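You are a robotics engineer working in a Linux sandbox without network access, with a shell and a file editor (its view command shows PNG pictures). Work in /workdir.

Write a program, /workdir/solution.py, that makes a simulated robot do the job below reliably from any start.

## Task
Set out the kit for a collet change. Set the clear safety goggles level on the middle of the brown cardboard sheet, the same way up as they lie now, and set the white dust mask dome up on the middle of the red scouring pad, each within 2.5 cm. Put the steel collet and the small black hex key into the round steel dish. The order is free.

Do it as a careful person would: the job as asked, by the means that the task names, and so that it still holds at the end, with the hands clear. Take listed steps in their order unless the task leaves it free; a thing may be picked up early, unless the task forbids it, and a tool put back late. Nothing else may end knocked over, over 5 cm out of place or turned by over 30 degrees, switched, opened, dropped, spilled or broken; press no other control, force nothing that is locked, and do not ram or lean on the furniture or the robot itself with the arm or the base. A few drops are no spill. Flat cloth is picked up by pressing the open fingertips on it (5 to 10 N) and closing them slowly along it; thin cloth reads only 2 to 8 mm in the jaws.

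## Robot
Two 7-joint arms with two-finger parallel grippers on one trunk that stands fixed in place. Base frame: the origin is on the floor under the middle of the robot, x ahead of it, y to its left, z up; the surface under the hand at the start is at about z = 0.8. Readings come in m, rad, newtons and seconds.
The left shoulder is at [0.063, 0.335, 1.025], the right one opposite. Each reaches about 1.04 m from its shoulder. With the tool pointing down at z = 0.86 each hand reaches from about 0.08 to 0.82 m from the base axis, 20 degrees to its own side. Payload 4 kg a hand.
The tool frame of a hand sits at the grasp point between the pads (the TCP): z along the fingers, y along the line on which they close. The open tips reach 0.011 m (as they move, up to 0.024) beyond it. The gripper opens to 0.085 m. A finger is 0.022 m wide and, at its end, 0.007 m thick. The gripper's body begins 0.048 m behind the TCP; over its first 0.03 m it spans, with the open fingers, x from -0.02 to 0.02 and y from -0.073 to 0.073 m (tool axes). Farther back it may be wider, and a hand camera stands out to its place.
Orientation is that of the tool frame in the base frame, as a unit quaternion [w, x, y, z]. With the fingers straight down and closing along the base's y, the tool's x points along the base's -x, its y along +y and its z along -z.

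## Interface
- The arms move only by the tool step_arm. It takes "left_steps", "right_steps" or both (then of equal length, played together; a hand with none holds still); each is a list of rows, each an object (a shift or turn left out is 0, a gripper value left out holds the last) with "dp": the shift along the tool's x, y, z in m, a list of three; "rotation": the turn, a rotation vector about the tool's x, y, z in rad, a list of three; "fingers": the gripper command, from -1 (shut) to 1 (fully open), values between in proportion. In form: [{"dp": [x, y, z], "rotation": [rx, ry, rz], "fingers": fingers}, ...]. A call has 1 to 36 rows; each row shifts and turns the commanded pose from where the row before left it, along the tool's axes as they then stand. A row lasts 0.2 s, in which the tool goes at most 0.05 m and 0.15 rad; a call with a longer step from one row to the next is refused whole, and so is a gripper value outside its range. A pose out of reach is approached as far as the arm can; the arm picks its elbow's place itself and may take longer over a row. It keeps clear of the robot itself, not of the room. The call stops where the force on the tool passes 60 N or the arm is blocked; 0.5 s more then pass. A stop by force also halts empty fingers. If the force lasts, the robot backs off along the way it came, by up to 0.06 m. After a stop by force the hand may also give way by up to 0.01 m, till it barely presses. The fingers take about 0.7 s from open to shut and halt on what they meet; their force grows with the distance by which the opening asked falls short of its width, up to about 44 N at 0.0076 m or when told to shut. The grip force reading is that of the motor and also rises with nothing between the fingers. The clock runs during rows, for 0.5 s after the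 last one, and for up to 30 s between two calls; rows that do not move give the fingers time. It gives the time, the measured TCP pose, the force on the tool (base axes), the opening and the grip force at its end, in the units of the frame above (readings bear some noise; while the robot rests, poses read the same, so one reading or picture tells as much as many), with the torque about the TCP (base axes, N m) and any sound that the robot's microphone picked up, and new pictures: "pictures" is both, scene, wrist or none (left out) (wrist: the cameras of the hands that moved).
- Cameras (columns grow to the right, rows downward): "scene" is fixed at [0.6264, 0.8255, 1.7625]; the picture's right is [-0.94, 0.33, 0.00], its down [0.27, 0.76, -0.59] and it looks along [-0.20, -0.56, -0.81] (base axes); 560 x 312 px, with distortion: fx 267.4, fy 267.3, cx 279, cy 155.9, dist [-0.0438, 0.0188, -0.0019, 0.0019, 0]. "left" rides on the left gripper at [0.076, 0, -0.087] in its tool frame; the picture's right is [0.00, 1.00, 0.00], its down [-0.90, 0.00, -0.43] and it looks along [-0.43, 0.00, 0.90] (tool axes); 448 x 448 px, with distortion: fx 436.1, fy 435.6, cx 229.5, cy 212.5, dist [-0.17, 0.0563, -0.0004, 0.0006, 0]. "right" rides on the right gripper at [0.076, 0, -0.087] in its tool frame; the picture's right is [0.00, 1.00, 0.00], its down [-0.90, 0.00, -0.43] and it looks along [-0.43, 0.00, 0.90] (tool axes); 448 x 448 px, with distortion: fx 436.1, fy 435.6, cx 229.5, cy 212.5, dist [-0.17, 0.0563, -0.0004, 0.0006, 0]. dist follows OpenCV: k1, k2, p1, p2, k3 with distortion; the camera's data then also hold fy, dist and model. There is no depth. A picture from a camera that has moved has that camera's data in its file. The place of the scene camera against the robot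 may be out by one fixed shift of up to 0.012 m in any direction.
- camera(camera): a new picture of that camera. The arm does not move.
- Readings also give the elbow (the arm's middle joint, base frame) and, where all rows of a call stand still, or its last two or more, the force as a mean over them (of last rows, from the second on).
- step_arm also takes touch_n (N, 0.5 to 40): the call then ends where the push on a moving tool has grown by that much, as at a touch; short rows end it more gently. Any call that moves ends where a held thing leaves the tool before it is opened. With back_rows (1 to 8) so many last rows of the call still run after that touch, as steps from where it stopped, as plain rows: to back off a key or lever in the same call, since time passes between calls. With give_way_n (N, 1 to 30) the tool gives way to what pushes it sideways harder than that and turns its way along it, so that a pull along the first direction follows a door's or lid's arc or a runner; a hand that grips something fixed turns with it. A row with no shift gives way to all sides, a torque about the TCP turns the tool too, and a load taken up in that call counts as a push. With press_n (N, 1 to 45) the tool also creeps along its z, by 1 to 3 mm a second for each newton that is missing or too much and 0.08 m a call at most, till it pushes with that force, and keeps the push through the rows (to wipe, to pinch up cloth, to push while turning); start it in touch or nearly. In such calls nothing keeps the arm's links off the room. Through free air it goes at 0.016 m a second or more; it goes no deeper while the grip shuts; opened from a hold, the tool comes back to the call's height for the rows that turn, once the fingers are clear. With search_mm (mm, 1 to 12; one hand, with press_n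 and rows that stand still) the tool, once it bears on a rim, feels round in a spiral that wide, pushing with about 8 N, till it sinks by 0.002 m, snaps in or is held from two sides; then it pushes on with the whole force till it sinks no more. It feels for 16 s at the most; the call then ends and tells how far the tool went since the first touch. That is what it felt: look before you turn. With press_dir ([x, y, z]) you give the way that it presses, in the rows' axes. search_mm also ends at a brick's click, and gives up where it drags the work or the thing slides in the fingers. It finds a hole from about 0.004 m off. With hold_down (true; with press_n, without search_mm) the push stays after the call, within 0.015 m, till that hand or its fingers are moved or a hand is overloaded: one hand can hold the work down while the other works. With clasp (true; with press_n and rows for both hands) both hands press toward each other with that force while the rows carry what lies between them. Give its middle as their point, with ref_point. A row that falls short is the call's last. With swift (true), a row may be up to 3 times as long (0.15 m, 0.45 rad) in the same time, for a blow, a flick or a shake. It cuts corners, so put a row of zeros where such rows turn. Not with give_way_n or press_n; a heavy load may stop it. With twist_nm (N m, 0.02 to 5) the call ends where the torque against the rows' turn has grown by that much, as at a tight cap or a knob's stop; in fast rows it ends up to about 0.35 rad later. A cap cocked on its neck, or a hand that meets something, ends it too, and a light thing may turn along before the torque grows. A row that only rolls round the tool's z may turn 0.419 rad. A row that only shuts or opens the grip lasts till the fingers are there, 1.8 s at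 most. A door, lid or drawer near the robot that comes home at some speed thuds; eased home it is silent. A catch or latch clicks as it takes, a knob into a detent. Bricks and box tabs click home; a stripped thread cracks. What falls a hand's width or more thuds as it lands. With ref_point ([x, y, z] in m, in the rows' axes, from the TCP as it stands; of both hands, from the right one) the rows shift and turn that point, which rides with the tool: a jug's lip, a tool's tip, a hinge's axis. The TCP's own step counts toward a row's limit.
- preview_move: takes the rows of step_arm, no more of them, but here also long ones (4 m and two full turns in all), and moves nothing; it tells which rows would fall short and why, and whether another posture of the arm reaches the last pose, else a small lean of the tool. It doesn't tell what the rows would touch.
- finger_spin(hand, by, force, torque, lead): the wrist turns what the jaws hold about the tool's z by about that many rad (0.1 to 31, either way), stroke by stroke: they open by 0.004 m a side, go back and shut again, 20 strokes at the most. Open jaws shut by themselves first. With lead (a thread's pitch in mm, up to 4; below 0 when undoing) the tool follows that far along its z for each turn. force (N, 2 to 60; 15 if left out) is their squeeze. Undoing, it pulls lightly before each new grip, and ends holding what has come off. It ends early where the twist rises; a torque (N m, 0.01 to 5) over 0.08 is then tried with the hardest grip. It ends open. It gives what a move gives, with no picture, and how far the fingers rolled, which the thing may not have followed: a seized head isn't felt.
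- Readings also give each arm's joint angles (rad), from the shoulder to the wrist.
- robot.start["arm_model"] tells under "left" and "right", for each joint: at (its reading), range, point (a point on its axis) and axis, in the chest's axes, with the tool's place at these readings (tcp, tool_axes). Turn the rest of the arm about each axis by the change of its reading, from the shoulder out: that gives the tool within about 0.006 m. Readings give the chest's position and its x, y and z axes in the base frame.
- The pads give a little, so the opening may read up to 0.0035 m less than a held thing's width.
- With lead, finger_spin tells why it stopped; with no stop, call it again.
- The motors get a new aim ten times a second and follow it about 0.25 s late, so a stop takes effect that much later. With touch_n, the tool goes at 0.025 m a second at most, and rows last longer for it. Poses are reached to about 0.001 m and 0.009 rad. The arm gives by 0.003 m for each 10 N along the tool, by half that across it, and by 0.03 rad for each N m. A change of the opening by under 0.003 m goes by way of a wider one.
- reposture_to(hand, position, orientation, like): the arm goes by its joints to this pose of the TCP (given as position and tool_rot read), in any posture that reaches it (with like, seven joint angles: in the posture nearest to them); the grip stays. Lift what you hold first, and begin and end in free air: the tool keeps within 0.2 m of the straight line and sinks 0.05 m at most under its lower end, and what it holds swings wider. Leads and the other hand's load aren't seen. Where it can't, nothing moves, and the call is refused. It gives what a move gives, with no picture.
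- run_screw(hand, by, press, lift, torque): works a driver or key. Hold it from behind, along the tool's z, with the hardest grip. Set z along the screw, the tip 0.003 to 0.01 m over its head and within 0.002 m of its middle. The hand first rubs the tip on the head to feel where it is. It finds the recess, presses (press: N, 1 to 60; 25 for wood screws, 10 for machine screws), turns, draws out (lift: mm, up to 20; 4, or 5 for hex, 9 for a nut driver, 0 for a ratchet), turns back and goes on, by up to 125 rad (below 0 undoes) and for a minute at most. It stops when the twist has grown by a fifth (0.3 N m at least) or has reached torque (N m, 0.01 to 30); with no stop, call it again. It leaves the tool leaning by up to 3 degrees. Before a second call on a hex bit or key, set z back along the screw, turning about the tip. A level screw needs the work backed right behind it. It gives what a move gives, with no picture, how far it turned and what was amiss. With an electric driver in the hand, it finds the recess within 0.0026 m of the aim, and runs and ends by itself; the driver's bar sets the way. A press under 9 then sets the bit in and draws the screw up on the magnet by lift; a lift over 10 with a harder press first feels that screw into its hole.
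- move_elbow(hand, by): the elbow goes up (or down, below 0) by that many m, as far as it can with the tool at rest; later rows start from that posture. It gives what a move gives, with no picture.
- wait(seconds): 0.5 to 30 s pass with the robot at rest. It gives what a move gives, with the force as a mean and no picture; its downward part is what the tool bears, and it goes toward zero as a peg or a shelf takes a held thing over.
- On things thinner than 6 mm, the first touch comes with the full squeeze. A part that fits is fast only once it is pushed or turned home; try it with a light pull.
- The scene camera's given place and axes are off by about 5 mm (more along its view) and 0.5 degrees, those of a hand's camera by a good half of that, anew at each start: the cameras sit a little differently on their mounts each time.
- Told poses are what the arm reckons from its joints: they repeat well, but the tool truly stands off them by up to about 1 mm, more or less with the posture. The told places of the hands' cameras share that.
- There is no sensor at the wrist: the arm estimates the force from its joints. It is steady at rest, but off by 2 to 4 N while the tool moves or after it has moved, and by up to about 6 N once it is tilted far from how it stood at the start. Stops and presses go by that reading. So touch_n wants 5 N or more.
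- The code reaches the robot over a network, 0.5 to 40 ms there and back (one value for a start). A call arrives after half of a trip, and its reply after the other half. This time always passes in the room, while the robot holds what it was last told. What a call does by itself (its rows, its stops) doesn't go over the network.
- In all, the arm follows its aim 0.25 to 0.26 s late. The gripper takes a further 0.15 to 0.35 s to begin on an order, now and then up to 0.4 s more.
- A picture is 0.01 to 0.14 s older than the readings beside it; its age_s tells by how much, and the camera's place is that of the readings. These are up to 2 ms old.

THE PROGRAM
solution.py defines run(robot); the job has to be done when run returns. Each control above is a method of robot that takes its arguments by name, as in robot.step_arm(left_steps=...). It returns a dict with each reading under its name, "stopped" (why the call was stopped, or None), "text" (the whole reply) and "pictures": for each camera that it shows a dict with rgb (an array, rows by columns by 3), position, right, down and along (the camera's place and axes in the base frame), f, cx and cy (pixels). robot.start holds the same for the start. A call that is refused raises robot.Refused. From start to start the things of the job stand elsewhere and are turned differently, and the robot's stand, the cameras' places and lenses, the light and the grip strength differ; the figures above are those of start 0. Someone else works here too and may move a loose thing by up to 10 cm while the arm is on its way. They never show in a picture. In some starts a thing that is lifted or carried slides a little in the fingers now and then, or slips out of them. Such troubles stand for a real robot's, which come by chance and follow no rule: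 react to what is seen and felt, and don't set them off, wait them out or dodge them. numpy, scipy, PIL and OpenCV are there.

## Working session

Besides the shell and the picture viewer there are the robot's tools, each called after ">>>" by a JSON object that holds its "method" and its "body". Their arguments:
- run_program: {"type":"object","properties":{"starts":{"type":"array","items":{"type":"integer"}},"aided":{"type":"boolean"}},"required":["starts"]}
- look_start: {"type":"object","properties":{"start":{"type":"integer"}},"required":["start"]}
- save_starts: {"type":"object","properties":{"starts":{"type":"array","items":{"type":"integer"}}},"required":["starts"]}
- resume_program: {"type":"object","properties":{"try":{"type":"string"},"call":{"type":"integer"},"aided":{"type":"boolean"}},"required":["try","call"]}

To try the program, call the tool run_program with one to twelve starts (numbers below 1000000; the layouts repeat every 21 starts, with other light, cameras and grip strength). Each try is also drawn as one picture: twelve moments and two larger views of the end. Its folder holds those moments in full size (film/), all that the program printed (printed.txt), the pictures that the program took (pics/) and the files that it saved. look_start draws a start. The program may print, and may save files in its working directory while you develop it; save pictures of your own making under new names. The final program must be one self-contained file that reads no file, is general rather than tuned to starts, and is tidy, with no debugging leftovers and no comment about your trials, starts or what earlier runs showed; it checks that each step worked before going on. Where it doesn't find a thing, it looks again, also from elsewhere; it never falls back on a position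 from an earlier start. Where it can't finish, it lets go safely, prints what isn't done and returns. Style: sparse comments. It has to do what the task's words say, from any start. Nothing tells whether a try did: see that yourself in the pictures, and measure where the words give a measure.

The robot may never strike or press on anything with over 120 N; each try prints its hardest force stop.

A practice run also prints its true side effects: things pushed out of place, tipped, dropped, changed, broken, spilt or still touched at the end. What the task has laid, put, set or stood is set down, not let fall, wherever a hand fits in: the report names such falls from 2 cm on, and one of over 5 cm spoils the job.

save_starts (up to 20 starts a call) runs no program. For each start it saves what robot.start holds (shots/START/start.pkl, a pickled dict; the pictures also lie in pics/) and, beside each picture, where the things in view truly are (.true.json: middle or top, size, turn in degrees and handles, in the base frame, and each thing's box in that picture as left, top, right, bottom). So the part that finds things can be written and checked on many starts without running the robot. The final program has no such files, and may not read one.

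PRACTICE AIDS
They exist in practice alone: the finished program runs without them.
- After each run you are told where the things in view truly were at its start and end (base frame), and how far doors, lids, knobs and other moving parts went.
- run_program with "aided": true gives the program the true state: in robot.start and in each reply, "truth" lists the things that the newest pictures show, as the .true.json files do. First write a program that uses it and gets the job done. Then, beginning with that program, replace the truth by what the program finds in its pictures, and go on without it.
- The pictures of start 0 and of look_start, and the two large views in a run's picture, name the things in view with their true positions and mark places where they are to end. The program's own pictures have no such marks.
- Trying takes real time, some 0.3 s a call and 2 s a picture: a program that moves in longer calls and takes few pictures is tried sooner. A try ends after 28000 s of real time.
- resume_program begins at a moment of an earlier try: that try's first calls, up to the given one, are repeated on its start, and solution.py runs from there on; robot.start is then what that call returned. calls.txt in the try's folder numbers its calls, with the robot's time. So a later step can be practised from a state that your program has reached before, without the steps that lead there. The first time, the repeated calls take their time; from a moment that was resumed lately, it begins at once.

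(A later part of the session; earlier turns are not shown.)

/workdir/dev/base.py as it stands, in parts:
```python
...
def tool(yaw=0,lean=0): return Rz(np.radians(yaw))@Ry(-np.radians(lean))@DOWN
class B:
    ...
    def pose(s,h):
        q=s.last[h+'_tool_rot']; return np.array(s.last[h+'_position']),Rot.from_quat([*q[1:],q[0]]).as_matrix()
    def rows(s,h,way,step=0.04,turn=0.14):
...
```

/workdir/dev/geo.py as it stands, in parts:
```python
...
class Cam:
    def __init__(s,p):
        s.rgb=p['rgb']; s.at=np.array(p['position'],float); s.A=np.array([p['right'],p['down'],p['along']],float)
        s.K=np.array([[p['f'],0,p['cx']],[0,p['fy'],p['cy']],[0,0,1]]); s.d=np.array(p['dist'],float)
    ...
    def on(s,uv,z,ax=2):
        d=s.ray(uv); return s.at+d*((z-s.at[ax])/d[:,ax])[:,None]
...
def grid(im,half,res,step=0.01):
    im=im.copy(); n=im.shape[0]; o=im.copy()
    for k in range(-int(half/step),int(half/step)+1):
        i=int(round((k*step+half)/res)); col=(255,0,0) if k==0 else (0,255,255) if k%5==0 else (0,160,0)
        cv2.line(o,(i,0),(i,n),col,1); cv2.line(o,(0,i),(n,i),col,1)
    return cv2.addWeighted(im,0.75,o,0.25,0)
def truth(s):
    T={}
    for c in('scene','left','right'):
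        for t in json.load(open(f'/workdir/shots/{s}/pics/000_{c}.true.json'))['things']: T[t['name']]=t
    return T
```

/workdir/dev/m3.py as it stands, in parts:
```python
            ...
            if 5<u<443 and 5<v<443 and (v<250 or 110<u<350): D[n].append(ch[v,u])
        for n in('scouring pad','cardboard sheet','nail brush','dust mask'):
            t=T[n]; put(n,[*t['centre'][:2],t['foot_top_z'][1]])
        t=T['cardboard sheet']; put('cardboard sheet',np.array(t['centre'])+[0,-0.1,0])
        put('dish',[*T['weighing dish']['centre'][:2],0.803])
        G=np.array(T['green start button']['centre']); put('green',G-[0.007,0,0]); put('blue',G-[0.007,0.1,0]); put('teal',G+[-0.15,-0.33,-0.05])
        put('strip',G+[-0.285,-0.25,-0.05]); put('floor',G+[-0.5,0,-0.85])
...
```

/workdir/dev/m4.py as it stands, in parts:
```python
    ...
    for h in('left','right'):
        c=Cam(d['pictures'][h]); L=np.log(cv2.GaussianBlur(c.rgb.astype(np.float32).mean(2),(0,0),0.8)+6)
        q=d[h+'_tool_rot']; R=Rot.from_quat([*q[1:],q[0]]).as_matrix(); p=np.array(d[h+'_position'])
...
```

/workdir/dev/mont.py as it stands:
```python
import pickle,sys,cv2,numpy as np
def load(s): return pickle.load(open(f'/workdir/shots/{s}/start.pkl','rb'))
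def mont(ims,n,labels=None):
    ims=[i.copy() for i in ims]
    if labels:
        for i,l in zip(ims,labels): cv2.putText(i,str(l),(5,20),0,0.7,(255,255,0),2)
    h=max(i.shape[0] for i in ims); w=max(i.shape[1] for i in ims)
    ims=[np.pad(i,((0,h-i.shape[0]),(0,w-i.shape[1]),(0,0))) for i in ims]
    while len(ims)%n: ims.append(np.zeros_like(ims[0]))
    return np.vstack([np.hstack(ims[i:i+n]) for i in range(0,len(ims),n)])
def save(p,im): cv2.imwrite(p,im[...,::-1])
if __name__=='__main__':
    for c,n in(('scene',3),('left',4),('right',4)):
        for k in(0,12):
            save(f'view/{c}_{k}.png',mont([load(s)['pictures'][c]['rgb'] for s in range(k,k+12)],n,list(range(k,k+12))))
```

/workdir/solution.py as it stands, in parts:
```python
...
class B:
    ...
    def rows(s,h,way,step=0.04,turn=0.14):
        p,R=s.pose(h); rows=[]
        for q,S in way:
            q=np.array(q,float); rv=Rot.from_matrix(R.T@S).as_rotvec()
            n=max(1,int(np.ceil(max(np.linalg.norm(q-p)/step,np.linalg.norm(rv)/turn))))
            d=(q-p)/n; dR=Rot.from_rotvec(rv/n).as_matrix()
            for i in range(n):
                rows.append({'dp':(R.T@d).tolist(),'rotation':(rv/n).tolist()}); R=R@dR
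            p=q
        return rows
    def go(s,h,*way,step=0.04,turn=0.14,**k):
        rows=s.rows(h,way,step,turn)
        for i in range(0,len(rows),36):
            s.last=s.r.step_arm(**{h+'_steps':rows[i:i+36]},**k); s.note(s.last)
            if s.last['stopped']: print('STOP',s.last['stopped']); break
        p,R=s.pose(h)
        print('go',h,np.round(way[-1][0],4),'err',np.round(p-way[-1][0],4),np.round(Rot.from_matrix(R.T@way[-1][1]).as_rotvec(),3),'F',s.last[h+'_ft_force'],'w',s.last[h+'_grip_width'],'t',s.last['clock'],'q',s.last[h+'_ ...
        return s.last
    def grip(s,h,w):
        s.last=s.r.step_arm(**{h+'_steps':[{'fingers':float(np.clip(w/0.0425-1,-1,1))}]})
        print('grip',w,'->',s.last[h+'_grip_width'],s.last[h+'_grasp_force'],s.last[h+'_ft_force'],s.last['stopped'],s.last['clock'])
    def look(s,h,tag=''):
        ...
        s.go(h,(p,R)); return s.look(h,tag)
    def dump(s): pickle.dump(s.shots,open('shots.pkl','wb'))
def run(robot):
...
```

View /workdir/view/a.png

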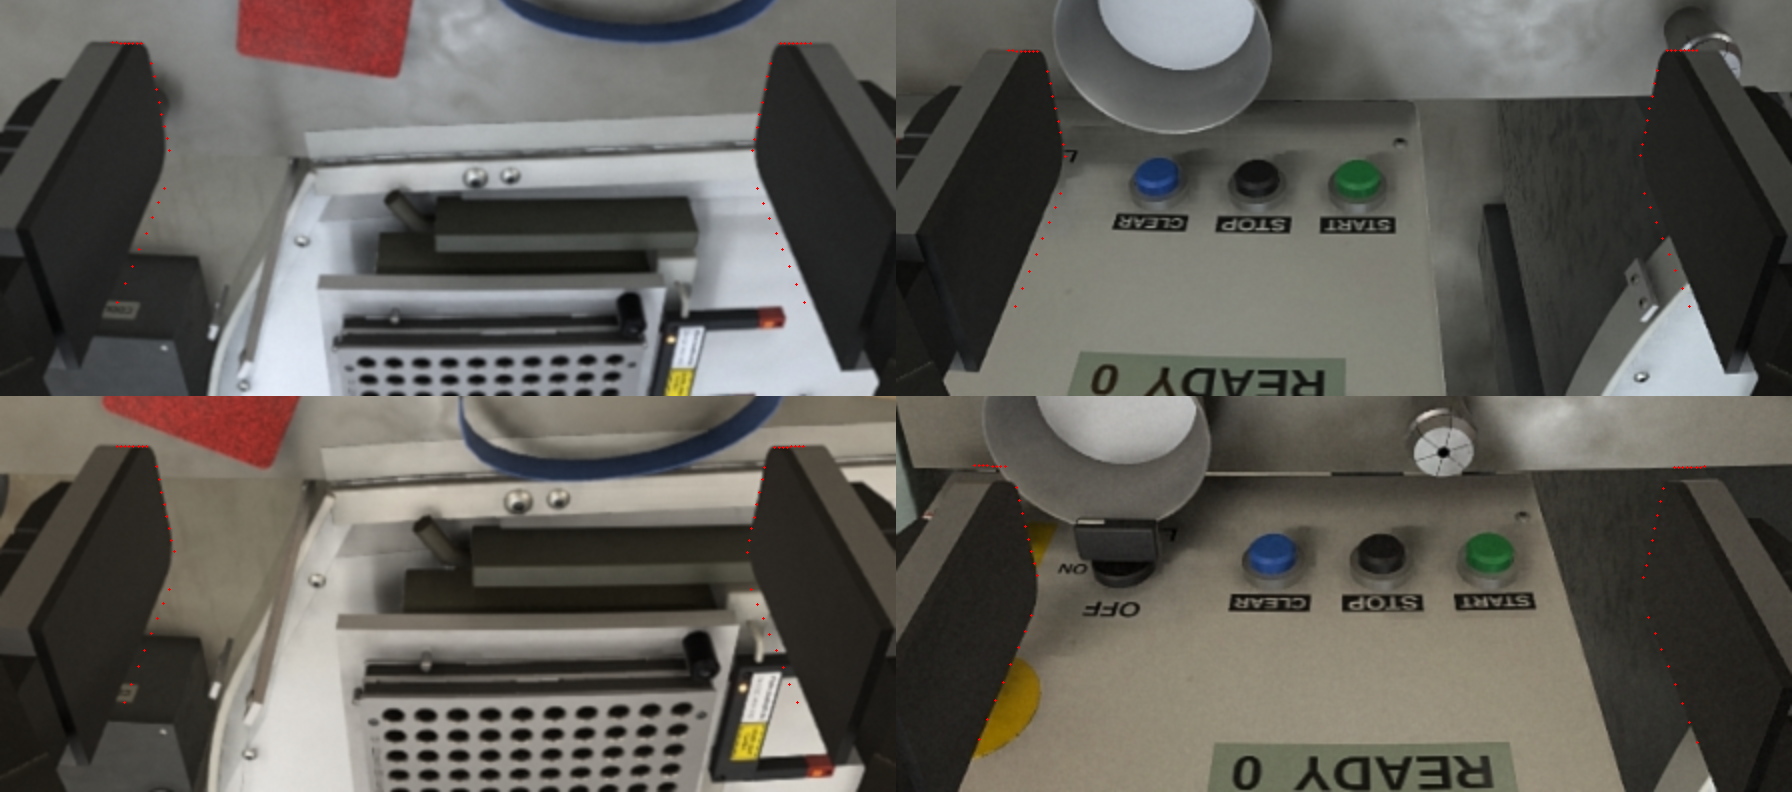

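```bash
cd /workdir/dev; cat > p0_head.py <<'E'
"""Set out the kit for a collet change: goggles on the cardboard, mask on the pad, key and collet in the dish."""
from dataclasses import dataclass
from itertools import product

import cv2
import numpy as np
from scipy.optimize import least_squares, minimize
from scipy.spatial import cKDTree
from scipy.spatial.transform import Rotation

BENCH = 0.8
UP = np.array([0.0, 0.0, 1.0])
OPEN = 0.085


# ---------------------------------------------------------------- geometry

def turn(axis, degrees):
    return Rotation.from_euler(axis, degrees, degrees=True).as_matrix()


def heading(degrees):
    return np.array([np.cos(np.radians(degrees)), np.sin(np.radians(degrees)), 0.0])


def bearing(vector):
    return np.degrees(np.arctan2(vector[1], vector[0]))


def wrap(degrees):
    return (degrees + 180) % 360 - 180


def above(place, height):
    return np.array([place[0], place[1], BENCH + height])


def apart(a, b):
    return np.hypot(a[0] - b[0], a[1] - b[1])


def lattice(*axes):
    return np.stack(np.meshgrid(*axes, indexing="ij"), -1)


def circle(radius, z, count=24):
    angle = np.linspace(0, 2 * np.pi, count, endpoint=False)
    return np.c_[radius * np.cos(angle), radius * np.sin(angle), np.full(count, z)]


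def block(x, y, z, step=0.012):
    axes = [np.linspace(a, b, 2 + int(abs(b - a) / step)) for a, b in (x, y, z)]
    return lattice(*axes).reshape(-1, 3)


def tip_reach(opening):
    return np.interp(opening, [0, 0.025, 0.045, 0.065, OPEN], [0.0243, 0.0238, 0.0218, 0.018, 0.011])


def finger_parts(opening):
    inner, tip = opening / 2, tip_reach(opening)
    parts = [block((-0.011, 0.011), (inner, inner + 0.007), (tip - 0.038, tip)),
             block((-0.008, 0.008), (inner + 0.007, inner + 0.0135), (tip - 0.043, tip - 0.006), 0.007),
             block((-0.018, 0.018), (inner, inner + 0.03), (tip - 0.07, tip - 0.044), 0.02),
             block((-0.02, 0.02), (0, 0.066 + opening / 12), (-0.09, -0.048), 0.022)]
    return parts + [part * [1, -1, 1] for part in parts]


@dataclass
class Thing:
    place: np.ndarray
    yaw: float = 0.0
    score: float = 0.0
    side: int = 0


E
cat > p1_vision.py <<'E'
# ---------------------------------------------------------------- vision

PAD = (0.15, 0.10, 0.009)
SHEET = (0.25, 0.23, 0.005)
BRUSH = (0.095, 0.036, 0.034)
STRAP_HEIGHT = 0.038
KEY_LONG, KEY_SHORT = 0.100, 0.026

# Round edges: radius, height, brighter side (1 inside, -1 outside, 0 either), weight.
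DISH_EDGES = [(0.0395, 0.003, 1, 0.6), (0.0502, 0.041, 0, 0.4)]
COLLET_EDGES = [(0.0135, 0.042, 1, 0.4), (0.0028, 0.042, -1, 0.4), (0.0163, 0.034, 0, 0.2)]
MASK_EDGES = [(0.016, 0.062, 0, 1.0)]


def log_colour(rgb):
    return np.log(cv2.GaussianBlur(rgb.astype(np.float32), (0, 0), 0.8) + 6)


class View:
    def __init__(self, picture, shift=(0, 0, 0), cast=(0, 0, 0)):
        self.eye = np.asarray(picture["position"], float) + shift
        self.axes = np.array([picture["right"], picture["down"], picture["along"]], float)
        self.focal = np.array([picture["f"], picture.get("fy", picture["f"])])
        self.middle = np.array([picture["cx"], picture["cy"]])
        self.distortion = picture.get("dist", np.zeros(5))
        colour = log_colour(picture["rgb"]) - np.float32(cast)
        self.light = colour.mean(2)
        self.red = colour[..., 0] - colour[..., 1]
        self.blue = colour[..., 2] - colour[..., 1]
        self.free = np.ones_like(self.light)

    def pixels(self, points):
        local = (points - self.eye) @ self.axes.T
        x, y = (np.clip(local[..., i] / np.maximum(local[..., 2], 1e-3), -2, 2) for i in (0, 1))
        k1, k2, p1, p2, k3 = self.distortion
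        r = x * x + y * y
        gain = 1 + r * (k1 + r * (k2 + r * k3))
        bent = [x * gain + 2 * p1 * x * y + p2 * (r + 2 * x * x), y * gain + 2 * p2 * x * y + p1 * (r + 2 * y * y)]
        return (np.stack(bent, -1) * self.focal + self.middle).astype(np.float32)

    def hide(self, points, margin=7):
        hull = cv2.convexHull(self.pixels(points).astype(np.int32))
        cv2.fillConvexPoly(self.free, hull, 0)
        cv2.polylines(self.free, [hull], True, 0, 2 * margin)

    def sample(self, image, points):
        """The image's values at a 2-D array of points, and whether each point is in sight."""
        where = self.pixels(points)
        values = cv2.remap(np.float32(image), where, None, cv2.INTER_LINEAR, borderMode=cv2.BORDER_REPLICATE)
        return values, cv2.remap(self.free, where, None, cv2.INTER_NEAREST)

    def coloured(self, name):
        red, blue = self.red, self.blue
        return {"red": (red > 0.5) & (blue > -0.4),
                "brown": (red > 0.06) & (red < 0.4) & (blue < -0.09) & (blue > -0.5) & (red - blue > 0.22),
                "yellow": (blue < -0.3) & (red < 0.13) & (red > -0.15),
                "green": (red < -0.45) & (blue < -0.25),
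                "blue": (blue - red > 0.33) & (blue > 0.18)}[name]


class Patch:
    """A level grid over a part of the bench."""

    def __init__(self, area, step):
        self.step = step
        self.grid = lattice(*(np.arange(a, b, step) for a, b in zip(*area)), [BENCH])[:, :, 0]

    def at(self, height):
        return self.grid + height * UP

    def peak(self, score):
        i, j = np.unravel_index(np.argmax(score[1:-1, 1:-1]), np.subtract(score.shape, 2))
        place = self.grid[i + 1, j + 1].copy()
        for axis, (a, b, c) in enumerate((score[i:i + 3, j + 1], score[i + 1, j:j + 3])):
            place[axis] += self.step * np.clip((c - a) / (2 * (2 * b - a - c) + 1e-9), -0.5, 0.5)
        return place, float(score[i + 1, j + 1])

    def offsets(self, reach):
        ticks = np.arange(-int(reach / self.step) - 1, int(reach / self.step) + 2) * self.step
        return np.meshgrid(ticks, ticks, indexing="ij")


def correlate(image, kernel):
    return cv2.filter2D(np.float32(image), -1, np.float32(kernel), borderType=cv2.BORDER_CONSTANT)


def edge_score(view, patch, edges, faint=0.015):
    total = 0
    for radius, height, brighter, weight in edges:
        light, seen = view.sample(view.light, patch.at(height))
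        gx, gy = np.gradient(cv2.GaussianBlur(light, (0, 0), 0.7))
        scale = cv2.erode(seen, None) / np.sqrt(gx * gx + gy * gy + faint ** 2)
        gx, gy = gx * scale, gy * scale
        x, y = patch.offsets(radius + 0.002)
        ring = np.exp(-((np.hypot(x, y) - radius) / 0.0008) ** 2)
        ring, angle = ring * weight / ring.sum(), np.arctan2(y, x)
        if brighter:
            gx, gy = -brighter * gx, -brighter * gy
        else:
            gx, gy, angle = gx * gx - gy * gy, 2 * gx * gy, 2 * angle
        total = total + correlate(gx, ring * np.cos(angle)) + correlate(gy, ring * np.sin(angle))
    return total


def find_round(view, area, edges):
    patch = Patch(area, 0.001)
    place, score = patch.peak(edge_score(view, patch, edges))
    return Thing(place, score=score)


def mounting_error(pictures, pose, opening, TOE=0.05, Y0=0.0, TIP=0.011):
    """The hand camera's shift in tool axes, from where the open fingers show in its pictures."""
    view = View(pictures[0])
    light = np.mean([View(picture).light for picture in pictures], 0)
    points, outward = [], []
    for side, t in product((-1, 1), np.linspace(0.15, 0.85, 8)):
        inner = opening / 2 + Y0
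        points += [[0.011, side * (inner + 0.006 * t), TIP], [0.011 - 0.022 * t, side * inner, TIP],
                   [-0.011, side * (inner + TOE * 0.033 * t), TIP - 0.033 * t]]
        outward += [[0.5, 0, 0.7], [0, -side, 0], [0, -side, 0]]

    def contrast(shifts, gap):
        outer, inner = (view.sample(light, pose.world(np.array(points) + s * np.array(outward) - shifts[:, None]))[0]
                        for s in (gap, -gap))
        return np.tanh((outer - inner) / 0.5).mean(1)

    shifts = lattice(*[np.arange(-0.0105, 0.0106, 0.00075)] * 3).reshape(-1, 3)
    rough = shifts[np.argmax(contrast(shifts, 0.0006))]
    shifts = rough + shifts / 7
    fit = contrast(shifts, 0.0003)
    return shifts[np.argmax(fit)], fit.max()


E
cat > tv.py <<'E'
import sys; sys.path.insert(0,'/workdir/dev')
from geo import load,truth,mont,save,pickle
exec(open('/workdir/dev/p0_head.py').read()+open('/workdir/dev/p1_vision.py').read())
np.set_printoptions(precision=2,suppress=True,linewidth=200)
class PoseT:
    def __init__(s,d,h): q=d[h+'_tool_rot']; s.axes=Rotation.from_quat([*q[1:],q[0]]).as_matrix(); s.tcp=np.array(d[h+'_position'])
    def world(s,P): return s.tcp+P@s.axes.T
def pct(v,q=(0,5,50,95,100)): return np.percentile(np.array(v),q,axis=0)
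E
cat > t1.py <<'E'
from tv import *
D=[(s,h,load(s)) for s in range(60) for h in('left','right')]
for toe in(0.02,0.035,0.05,0.065,0.08):
    print(toe,np.mean([mounting_error([d['pictures'][h]],PoseT(d,h),0.0853,toe)[1] for s,h,d in D[:40:2]]))
E={'dish':[],'collet':[],'mask':[]}; SH=[]
for s,h,d in D:
    p=PoseT(d,h); e,f=mounting_error([d['pictures'][h]],p,0.0853); SH.append([*e*1000,f])
    if h=='left': continue
    T=truth(s); G=np.array(T['green start button']['centre'][:2]); area=(G+[-0.32,-0.3],G+[0,0.4])
    for n,tn,ed in(('dish','weighing dish',DISH_EDGES),('collet','steel collet',COLLET_EDGES),('mask','dust mask',MASK_EDGES)):
        c=np.array(T[tn]['centre']); r=[]
        for sh in(0*e,e):
            v=View(d['pictures'][h],p.axes@sh)
            for q in finger_parts(0.085): v.hide(p.world(q))
            vis=v.sample(v.light,(circle(ed[0][0],ed[0][1])+above(c,0))[None])[1].mean()
            if vis<0.95: break
            t=find_round(v,area,ed); err=(t.place-c)*1000
            r+=[*err[:2]]
        else:
            r+=[*(turn('z',-T[tn]['yaw'])@err)[:2]]
            pa=Patch(area,0.001); sc=edge_score(v,pa,ed); sc[np.linalg.norm(pa.grid[...,:2]-c[:2],axis=-1)<0.015]=0
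            E[n].append([*r,t.score,sc.max(),*e*1000,s])
print(pct(SH),np.std(SH,0),np.mean(SH,0))
for n,v in E.items(): print(n,len(v)); print(pct(v),np.std(v,0))
E
time python3 t1.py
```

```text
0.02 0.5709845
0.035 0.61672056
0.05 0.63960445
0.065 0.6309531
0.08 0.60649025
[[ -5.14  -4.82 -11.25   0.3 ]
 [ -2.15  -2.89  -7.72   0.37]
 [  1.88   0.05  -0.37   0.6 ]
 [  5.89   3.55   5.9    0.76]
 [ 10.61  10.61   8.36   0.78]] [2.64 2.17 3.77 0.12] [ 1.81  0.16 -0.17  0.59]
dish 47
[[ -5.88  -5.28  -7.57  -7.2   -4.79  -8.17   0.76   0.3   -3.96  -3.32 -11.25   0.  ]
 [ -5.46  -3.7   -6.34  -1.98  -2.96  -6.51   0.83   0.33  -2.29  -2.76  -8.19   2.3 ]
 [ -1.84   0.61  -3.11   0.85   1.07  -1.23   0.88   0.45   2.04   0.54  -1.82  30.  ]
 [  1.86   4.36   0.79   3.67   5.67   4.19   0.95   0.53   6.13   4.2    5.86  56.7 ]
 [  4.38   5.64   4.69   7.39   6.51   6.04   0.95   0.67  10.61  10.61   7.93  59.  ]] [ 2.31  2.57  2.33  2.08  2.67  3.41  0.04  0.07  2.81  2.49  4.33 17.9 ]
collet 42
[[ -5.46  -6.73  -7.26  -5.39  -7.48  -3.78   0.74   0.43  -3.96  -3.32 -11.25   1.  ]
 [ -4.1   -4.06  -4.49  -2.29  -3.33  -2.39   0.85   0.45  -2.35  -2.87  -8.02   4.05]
 [ -0.66  -1.51  -1.98  -0.48  -0.44   0.45   0.89   0.51   1.93   0.7   -0.96  35.5 ]
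 [  4.02   3.4    1.84   1.09   4.69   3.84   0.93   0.6    5.02   3.74   5.84  56.95]
 [  5.81   4.12   2.93   9.61   8.78   5.01   0.93   0.61  10.61  10.61   7.93  59.  ]] [ 2.53  2.51  1.88  2.03  2.72  1.96  0.03  0.04  2.78  2.5   4.12 17.27]
mask 41
[[  -6.79   -7.04   -7.84   -4.71 -190.29   -7.84    0.68    0.58   -3.96   -3.21   -7.71    1.  ]
 [  -6.71   -6.29   -6.67   -3.83   -3.01   -6.25    0.73    0.61   -2.36   -2.46   -4.71    3.  ]
 [  -1.62   -2.     -2.64   -0.95   -0.83   -3.48    0.84    0.69    2.04    0.75   -0.32   33.  ]
 [   3.89    4.77    0.73    3.18    2.69    0.21    0.89    0.75    5.04    3.75    5.79   55.  ]
 [ 192.2     7.57  190.22   10.88    6.48    1.89    0.9     0.85    5.68   10.61    7.93   57.  ]] [30.05  3.23 29.91  2.76 29.38  2.27  0.06  0.06  2.2   2.46  3.27 17.45]
real	2m52.762s
user	2m32.952s
sys	0m26.222s
```

```bash
cd /workdir; cat dev/base.py > solution.py; cat >> solution.py <<'E'
def run(robot):
    b=B(robot)
    def prev(h,q,yaw,lean,show=False):
        p,_=b.pose(h); n=max(2,int(abs(yaw)/30)+1)
        way=[(p+(np.array(q)-p)*t,tool(yaw*t,lean*t)) for t in np.linspace(0,1,n+1)[1:]]
        o=robot.preview_move(**{h+'_steps':b.rows(h,way,1,3)})
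        if show: print({k:v for k,v in o.items() if k not in('truth',)})
        else: print(h,q,yaw,lean,o['text'][:110].replace('\n','|'))
    prev('right',[0.45,-0.25,0.83],0,0,True)
    prev('right',[0.45,-0.25,0.83],120,0,True)
    for y in(30,60,80,-270,-300,-330,-360): prev('right',[0.45,-0.25,0.83],y,0)
    for y in(-30,0,20,40,60): prev('right',[0.5,-0.57,0.85],y,24)
    for y in(-40,-20,0,20): prev('left',[0.5,0.69,0.86],y,0)
    for y in(-40,-20,0): prev('left',[0.55,0.15,0.86],y,0)
    print(robot.wait(seconds=0.5)['clock'])
E
```

```text
(no output)
```

>>> {"method": "run_program", "body": {"starts": [0], "aided": true}}

```text
start 0: the program ran to its end; ended at 2 s after 22 calls; force stops 0; side effects: none; picture: runs/007_start0/film.png
truly, at the start (base frame, m): safety goggles middle [0.491, 0.182, 0.837], turned -95.0 degrees; cardboard sheet middle [0.516, 0.558, 0.802], turned 169.0 degrees; dust mask middle [0.447, -0.125, 0.832], turned -88.0 degrees; scouring pad middle [0.522, 0.013, 0.805], turned -10.0 degrees; steel collet middle [0.629, -0.112, 0.821], turned 44.0 degrees; weighing dish middle [0.613, -0.377, 0.82], turned -150.0 degrees; four millimetre hex key middle [0.475, -0.228, 0.802], turned 3.0 degrees; nail brush middle [0.495, -0.444, 0.817], turned -90.0 degrees; green start button middle [0.686, -0.285, 0.85], slid to -0.0 (shut 0.0, open 0.004); black stop button middle [0.686, -0.335, 0.85], slid to -0.0 (shut 0.0, open 0.004); console emergency stop middle [0.669, -0.5, 0.935], slid to 0.0 (shut 0.0, open 0.008); blue count clear button middle [0.686, -0.385, 0.85], slid to -0.0 (shut 0.0, open 0.004); cell light switch middle [0.681, -0.456, 0.852], turned to 90.0 degrees (shut 0.0, open 90.0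); main switch middle [0.681, -0.531, 0.852], turned to 90.0 degrees (shut 0.0, open 90.0)
truly, at the end (base frame, m): safety goggles middle [0.491, 0.182, 0.837], turned -95.0 degrees; cardboard sheet middle [0.516, 0.558, 0.802], turned 169.0 degrees; dust mask middle [0.447, -0.125, 0.832], turned -88.0 degrees; scouring pad middle [0.522, 0.013, 0.805], turned -10.0 degrees; steel collet middle [0.629, -0.112, 0.821], turned 44.0 degrees; weighing dish middle [0.613, -0.377, 0.82], turned -150.0 degrees; four millimetre hex key middle [0.475, -0.228, 0.802], turned 3.0 degrees; nail brush middle [0.495, -0.444, 0.817], turned -90.0 degrees; green start button middle [0.686, -0.285, 0.85], slid to -0.0 (shut 0.0, open 0.004); black stop button middle [0.686, -0.335, 0.85], slid to -0.0 (shut 0.0, open 0.004); console emergency stop middle [0.669, -0.5, 0.935], slid to 0.0 (shut 0.0, open 0.008); blue count clear button middle [0.686, -0.385, 0.85], slid to -0.0 (shut 0.0, open 0.004); cell light switch middle [0.681, -0.456, 0.852], turned to 90.0 degrees (shut 0.0, open 90.0); main switch middle [0.681, -0.531, 0.852], turned to 90.0 degrees (shut 0.0, open 90.0)
truly, parts that move: green start button slides from 0 (shut) to 4 (open) mm: -0 at the start, -0 to -0 on the way, -0 at the end; black stop button slides from 0 (shut) to 4 (open) mm: -0 at the start, -0 to -0 on the way, -0 at the end; console emergency stop slides from 0 (shut) to 8 (open) mm: 0 at the start, 0 to 0 on the way, 0 at the end; blue count clear button slides from 0 (shut) to 4 (open) mm: -0 at the start, -0 to -0 on the way, -0 at the end; cell light switch turns from 0 (shut) to 90 (open) degrees: 90 at the start, 90 to 90 on the way, 90 at the end; main switch turns from 0 (shut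) to 90 (open) degrees: 90 at the start, 90 to 90 on the way, 90 at the end
{'stopped': None, 'text': 'every row is in reach', 'every row is in reach': '', 'pictures': {}}
{'stopped': None, 'text': 'right hand would fall short: row 4, 5 (row 4: joint 6, 7 at its end (1 is at the shoulder); short by 0.036 m and 0.297 rad; another posture of the arm reaches the last pose)', 'right hand would fall short': 'row 4, 5 (row 4: joint 6, 7 at its end (1 is at the shoulder); short by 0.036 m and 0.297 rad; another posture of the arm reaches the last pose)', 'pictures': {}}
right [0.45, -0.25, 0.83] 30 0 every row is in reach
right [0.45, -0.25, 0.83] 60 0 every row is in reach
right [0.45, -0.25, 0.83] 80 0 every row is in reach
right [0.45, -0.25, 0.83] -270 0 every row is in reach
right [0.45, -0.25, 0.83] -300 0 every row is in reach
right [0.45, -0.25, 0.83] -330 0 every row is in reach
right [0.45, -0.25, 0.83] -360 0 every row is in reach
right [0.5, -0.57, 0.85] -30 24 every row is in reach
right [0.5, -0.57, 0.85] 0 24 every row is in reach
right [0.5, -0.57, 0.85] 20 24 every row is in reach
right [0.5, -0.57, 0.85] 40 24 right hand would fall short: row 2 (row 2: joint 6, 7 at its end (1 is at the shoulder); short by 0.071 m and 
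right [0.5, -0.57, 0.85] 60 24 right hand would fall short: row 3 (row 3: joint 6, 7 at its end (1 is at the shoulder); short by 0.122 m and 
left [0.5, 0.69, 0.86] -40 0 left hand would fall short: row 2 (row 2: joint 6, 7 at its end (1 is at the shoulder); short by 0.164 m and 0
left [0.5, 0.69, 0.86] -20 0 left hand would fall short: row 2 (row 2: joint 6, 7 at its end (1 is at the shoulder); short by 0.087 m and 0
left [0.5, 0.69, 0.86] 0 0 every row is in reach
left [0.5, 0.69, 0.86] 20 0 every row is in reach
left [0.55, 0.15, 0.86] -40 0 every row is in reach
left [0.55, 0.15, 0.86] -20 0 every row is in reach
left [0.55, 0.15, 0.86] 0 0 every row is in reach
1.7
```

```bash
cd /workdir/dev; cat > p0_head.py <<'E'
"""Set out the kit for a collet change: goggles on the cardboard, mask on the pad, key and collet in the dish."""
from functools import lru_cache
from itertools import product

import cv2
import numpy as np
from scipy.optimize import least_squares
from scipy.spatial import cKDTree
from scipy.spatial.transform import Rotation

BENCH = 0.8
OPEN = 0.085
UP = np.array([0.0, 0.0, 1.0])

# A hand's poses use axes with x ahead and z up while the fingers point down; TOOL maps them to the tool's axes.
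TOOL = np.diag([-1.0, 1.0, -1.0])
EYE = np.array([-0.076, 0.0, 0.087])

SLABS = {"pad": (0.15, 0.10, 0.009), "sheet": (0.25, 0.23, 0.005), "brush": (0.095, 0.036, 0.034)}
DISH_FLOOR, DISH_RIM = (0.0395, 0.004), (0.0502, 0.041)
KEY_LONG, KEY_SHORT = 0.100, 0.026
COLLET_PROFILE = [(0.012, 0.0), (0.0143, 0.016), (0.0165, 0.033), (0.0135, 0.042)]
MASK_PROFILE = [(0.06, 0.0), (0.054, 0.025), (0.046, 0.043), (0.017, 0.063)]


# ---------------------------------------------------------------- geometry

def heading(degrees):
    angle = np.radians(degrees)
    return np.stack([np.cos(angle), np.sin(angle), np.zeros_like(angle)], -1)


def bearing(vector):
    return np.degrees(np.arctan2(vector[1], vector[0]))


def wrap(degrees):
    return (degrees + 180) % 360 - 180


def above(place, height):
    return np.array([place[0], place[1], BENCH + height])


def apart(a, b):
    return np.hypot(a[0] - b[0], a[1] - b[1])


def lattice(*axes):
    return np.stack(np.meshgrid(*axes, indexing="ij"), -1).reshape(-1, len(axes))


def block(x, y, z, step=0.012):
    return lattice(*(np.linspace(a, b, 2 + int((b - a) / step)) for a, b in (x, y, z)))


def revolve(profile, count=20):
    return np.vstack([radius * heading(np.arange(count) * 360 / count) + z * UP for radius, z in profile])


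class Pose:
    """A place with a turn about the vertical, a lean that raises its x axis and a roll about that axis, in degrees."""

    def __init__(self, at, yaw=0.0, lean=0.0, roll=0.0):
        self.at = np.array(at, float)
        self.yaw, self.lean, self.roll = self.angles = np.array([yaw, lean, roll], float)
        self.axes = Rotation.from_euler("ZYX", [yaw, -lean, roll], degrees=True).as_matrix()

    @classmethod
    def of(cls, at, axes):
        yaw, pitch, roll = Rotation.from_matrix(axes).as_euler("ZYX", degrees=True)
        return cls(at, yaw, -pitch, roll)

    def world(self, points):
        return self.at + np.asarray(points) @ self.axes.T

    def local(self, points):
        return (points - self.at) @ self.axes

    def inverse(self):
        return Pose.of(-self.at @ self.axes, self.axes.T)

    def __matmul__(self, other):
        return Pose.of(self.world(other.at), self.axes @ other.axes)

    def moved(self, shift):
        return Pose(self.at + shift, *self.angles)

    def slid(self, shift):
        return Pose(self.world(shift), *self.angles)

    def with_yaw(self, yaw):
        return Pose(self.at, yaw, self.lean, self.roll)

    def steps_to(self, goal, step, degrees):
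        shift, swing = goal.at - self.at, goal.angles - self.angles
        count = int(max(np.linalg.norm(shift) / step, np.abs(swing).sum() / degrees)) + 1
        return [Pose(self.at + t * shift, *(self.angles + t * swing)) for t in np.arange(1, count + 1) / count]


def tip_reach(opening):
    return np.interp(opening, [0, 0.025, 0.045, 0.065, OPEN], [0.0243, 0.0238, 0.0218, 0.018, 0.011])


def finger_parts(opening):
    inner, tip = opening / 2, -tip_reach(opening)
    parts = [block((-0.011, 0.011), (inner, inner + 0.007), (tip, tip + 0.038)),
             block((-0.008, 0.008), (inner + 0.007, inner + 0.0135), (tip + 0.006, tip + 0.043), 0.009),
             block((-0.018, 0.018), (inner, inner + 0.03), (tip + 0.044, tip + 0.07), 0.02),
             block((-0.02, 0.02), (0, 0.066 + opening / 12), (0.048, 0.09), 0.025)]
    return parts + [part * [1, -1, 1] for part in parts]


@lru_cache
def hand_points(opening):
    wrist = revolve([(0.043, z) for z in np.arange(0.09, 0.24, 0.025)], 12)
    connector = block((0.04, 0.057), (-0.02, 0.02), (0.074, 0.12), 0.025)
    camera = block((-0.1, -0.064), (-0.016, 0.016), (0.076, 0.112), 0.02)
    sensor_bar = block((-0.079, -0.03), (-0.05, 0.05), (0.125, 0.16), 0.04)
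    return np.vstack(finger_parts(opening) + [wrist, connector, camera, sensor_bar])


def key_points(step=0.004):
    return np.vstack([lattice(np.arange(0, KEY_LONG + 0.001, step), [0], [0]),
                      lattice([0], np.arange(-KEY_SHORT, 0, step), [0])])


def strap_curve(count=200):
    """The goggles' strap about their middle; x points from the visor to the strap."""
    return heading(np.linspace(-104, 104, count)) * [0.0585, 0.0795, 0] + [0.0095, 0, 0.038]


SHAPES = {"key": key_points(), "collet": revolve(COLLET_PROFILE, 12), "mask": revolve(MASK_PROFILE),
          "goggles": revolve([(0.085, 0.0), (0.085, 0.038), (0.085, 0.076), (0.04, 0.0)])}
MIDDLES = {"key": (KEY_LONG / 2, 0, 0), "collet": (0, 0, 0.021), "mask": (0, 0, 0.03), "goggles": (0, 0, 0.038)}


def middle(name, pose):
    return pose.world(MIDDLES.get(name, (0, 0, 0)))


E
cat > p1_vision.py <<'E'
# ---------------------------------------------------------------- vision

# Round edges: radius, height, brighter side (1 inside, -1 outside, 0 either), weight.
DISH_EDGES = [(DISH_FLOOR[0], 0.003, 1, 0.6), (*DISH_RIM, 0, 0.4)]
COLLET_EDGES = [(0.0135, 0.042, 1, 0.4), (0.0028, 0.042, -1, 0.4), (0.0163, 0.034, 0, 0.2)]
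VALVE_EDGES = [(0.016, 0.062, 0, 1.0)]


def log_colour(rgb):
    return np.log(cv2.GaussianBlur(np.float32(rgb), (0, 0), 0.8) + 6)


def colour_cast(pictures):
    colour = np.vstack([log_colour(picture["rgb"])[::4, ::4].reshape(-1, 3) for picture in pictures])
    tint = colour - colour.mean(1, keepdims=True)
    return np.median(tint, 0)


class View:
    def __init__(self, picture, shift=(0, 0, 0), cast=(0, 0, 0)):
        self.eye = np.asarray(picture["position"], float) + shift
        self.axes = np.array([picture["right"], picture["down"], picture["along"]], float)
        self.focal = np.float32([picture["f"], picture.get("fy", picture["f"])])
        self.centre = np.float32([picture["cx"], picture["cy"]])
        self.distortion = np.float32(picture.get("dist", np.zeros(5)))
        colour = log_colour(picture["rgb"]) - np.float32(cast)
        self.light = colour.mean(2)
        self.red = colour[..., 0] - colour[..., 1]
        self.blue = colour[..., 2] - colour[..., 1]
        self.free = np.ones_like(self.light)

    def pixels(self, points):
        local = np.float32((points - self.eye) @ self.axes.T)
        x, y = (np.clip(local[..., i] / np.maximum(local[..., 2], 1e-3), -2, 2) for i in (0, 1))
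        k1, k2, p1, p2, k3 = self.distortion
        r = x * x + y * y
        gain = 1 + r * (k1 + r * (k2 + r * k3))
        bent = [x * gain + 2 * p1 * x * y + p2 * (r + 2 * x * x), y * gain + 2 * p2 * x * y + p1 * (r + 2 * y * y)]
        return np.stack(bent, -1) * self.focal + self.centre

    def hide(self, points, margin=6):
        hull = cv2.convexHull(self.pixels(points).astype(np.int32))
        cv2.fillConvexPoly(self.free, hull, 0)
        cv2.polylines(self.free, [hull], True, 0, 2 * margin)

    def sample(self, image, points):
        """The image's values at a 2-D array of points, and whether each point is in sight."""
        values, seen = [], []
        for start in range(0, len(points), 20000):
            where = self.pixels(points[start:start + 20000])
            values.append(cv2.remap(np.float32(image), where, None, cv2.INTER_LINEAR, borderMode=cv2.BORDER_REPLICATE))
            seen.append(cv2.remap(self.free, where, None, cv2.INTER_NEAREST))
        return np.vstack(values), np.vstack(seen)

    def coloured(self, name):
        red, blue = self.red, self.blue
        return {"red": (red > 0.5) & (blue > -0.4),
                "brown": (red > 0.06) & (red < 0.4) & (blue < -0.09) & (blue > -0.5) & (red - blue > 0.22),
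                "green": (red < -0.45) & (blue < -0.25),
                "blue": (blue - red > 0.33) & (blue > 0.18)}[name]


class Patch:
    """A level grid over an area of the bench, which is given by its lowest and highest corner."""

    def __init__(self, area, step):
        x, y = (np.arange(a, max(b, a + 0.01), step) for a, b in zip(*area))
        self.step = step
        self.grid = lattice(x, y, [BENCH]).reshape(len(x), len(y), 3)

    def at(self, height):
        return self.grid + height * UP

    def colour(self, views, name, height):
        """How much of each cell has the colour, and whether any view shows the cell."""
        samples = np.array([view.sample(view.coloured(name), self.at(height)) for view in views])
        seen = samples[:, 1].sum(0)
        return samples.prod(1).sum(0) / np.maximum(seen, 1), seen > 0

    def offsets(self, reach):
        ticks = np.arange(-int(reach / self.step) - 1, int(reach / self.step) + 2) * self.step
        return lattice(ticks, ticks, [0]).reshape(len(ticks), len(ticks), 3)

    def peak(self, score):
        i, j = np.unravel_index(np.argmax(score[1:-1, 1:-1]), np.subtract(score.shape, 2))
        place = self.grid[i + 1, j + 1].copy()
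        for axis, (a, b, c) in enumerate((score[i:i + 3, j + 1], score[i + 1, j:j + 3])):
            place[axis] += self.step * np.clip((c - a) / (2 * (2 * b - a - c) + 1e-9), -0.5, 0.5)
        return float(score[i + 1, j + 1]), place


def around(place, reach):
    return place[:2] - reach, place[:2] + reach


def correlate(image, kernel):
    return cv2.filter2D(np.float32(image), -1, np.float32(kernel), borderType=cv2.BORDER_CONSTANT)


def best(results):
    return max(results, key=lambda result: result[0])


def mounting_error(picture, pose, light):
    """The hand camera's shift on its mount, from where the open fingers show in its pictures."""
    view = View(picture)
    points, outward = [], []
    for side, t in product((-1, 1), np.linspace(0.15, 0.85, 6)):
        inner = 0.04265
        points += [[-0.011, side * (inner + 0.006 * t), -0.011], [-0.011 + 0.022 * t, side * inner, -0.011],
                   [0.011, side * (inner + 0.0018 * t), -0.011 + 0.033 * t]]
        outward += [[-0.5, 0, -0.7], [0, -side, 0], [0, -side, 0]]
    shift = np.zeros(3)
    for reach, gap in ((0.012, 0.0007), (0.003, 0.0003)):
        shifts = shift + lattice(*[np.linspace(-reach, reach, 25)] * 3)
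        outside, inside = (view.sample(light, pose.world(points + s * np.array(outward) - shifts[:, None]))[0]
                           for s in (gap, -gap))
        shift = shifts[np.argmax(np.tanh((outside - inside) / 0.5).mean(1))]
    return shift + [0.0018, 0, 0]


def edge_score(view, patch, edges, level=0.0):
    total = 0
    for radius, height, brighter, weight in edges:
        light, seen = view.sample(view.light, patch.at(level + height))
        gx, gy = np.gradient(cv2.GaussianBlur(light, (0, 0), 0.7))
        scale = cv2.erode(seen, None) / np.sqrt(gx * gx + gy * gy + 0.015 ** 2)
        gx, gy = gx * scale, gy * scale
        x, y, _ = np.moveaxis(patch.offsets(radius + 0.002), -1, 0)
        ring = np.exp(-((np.hypot(x, y) - radius) / 0.0008) ** 2)
        ring, angle = ring / ring.sum(), np.arctan2(y, x)
        if brighter:
            gx, gy = -brighter * gx, -brighter * gy
        else:
            gx, gy, angle = gx * gx - gy * gy, 2 * gx * gy, 2 * angle
        agreement = correlate(gx, ring * np.cos(angle)) + correlate(gy, ring * np.sin(angle))
        total = total + weight * agreement / np.maximum(correlate(seen, ring), 0.8)
    return total


def find_console(views, area):
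    """The place on the bench below the green button, which has the blue one 0.1 m to its right."""
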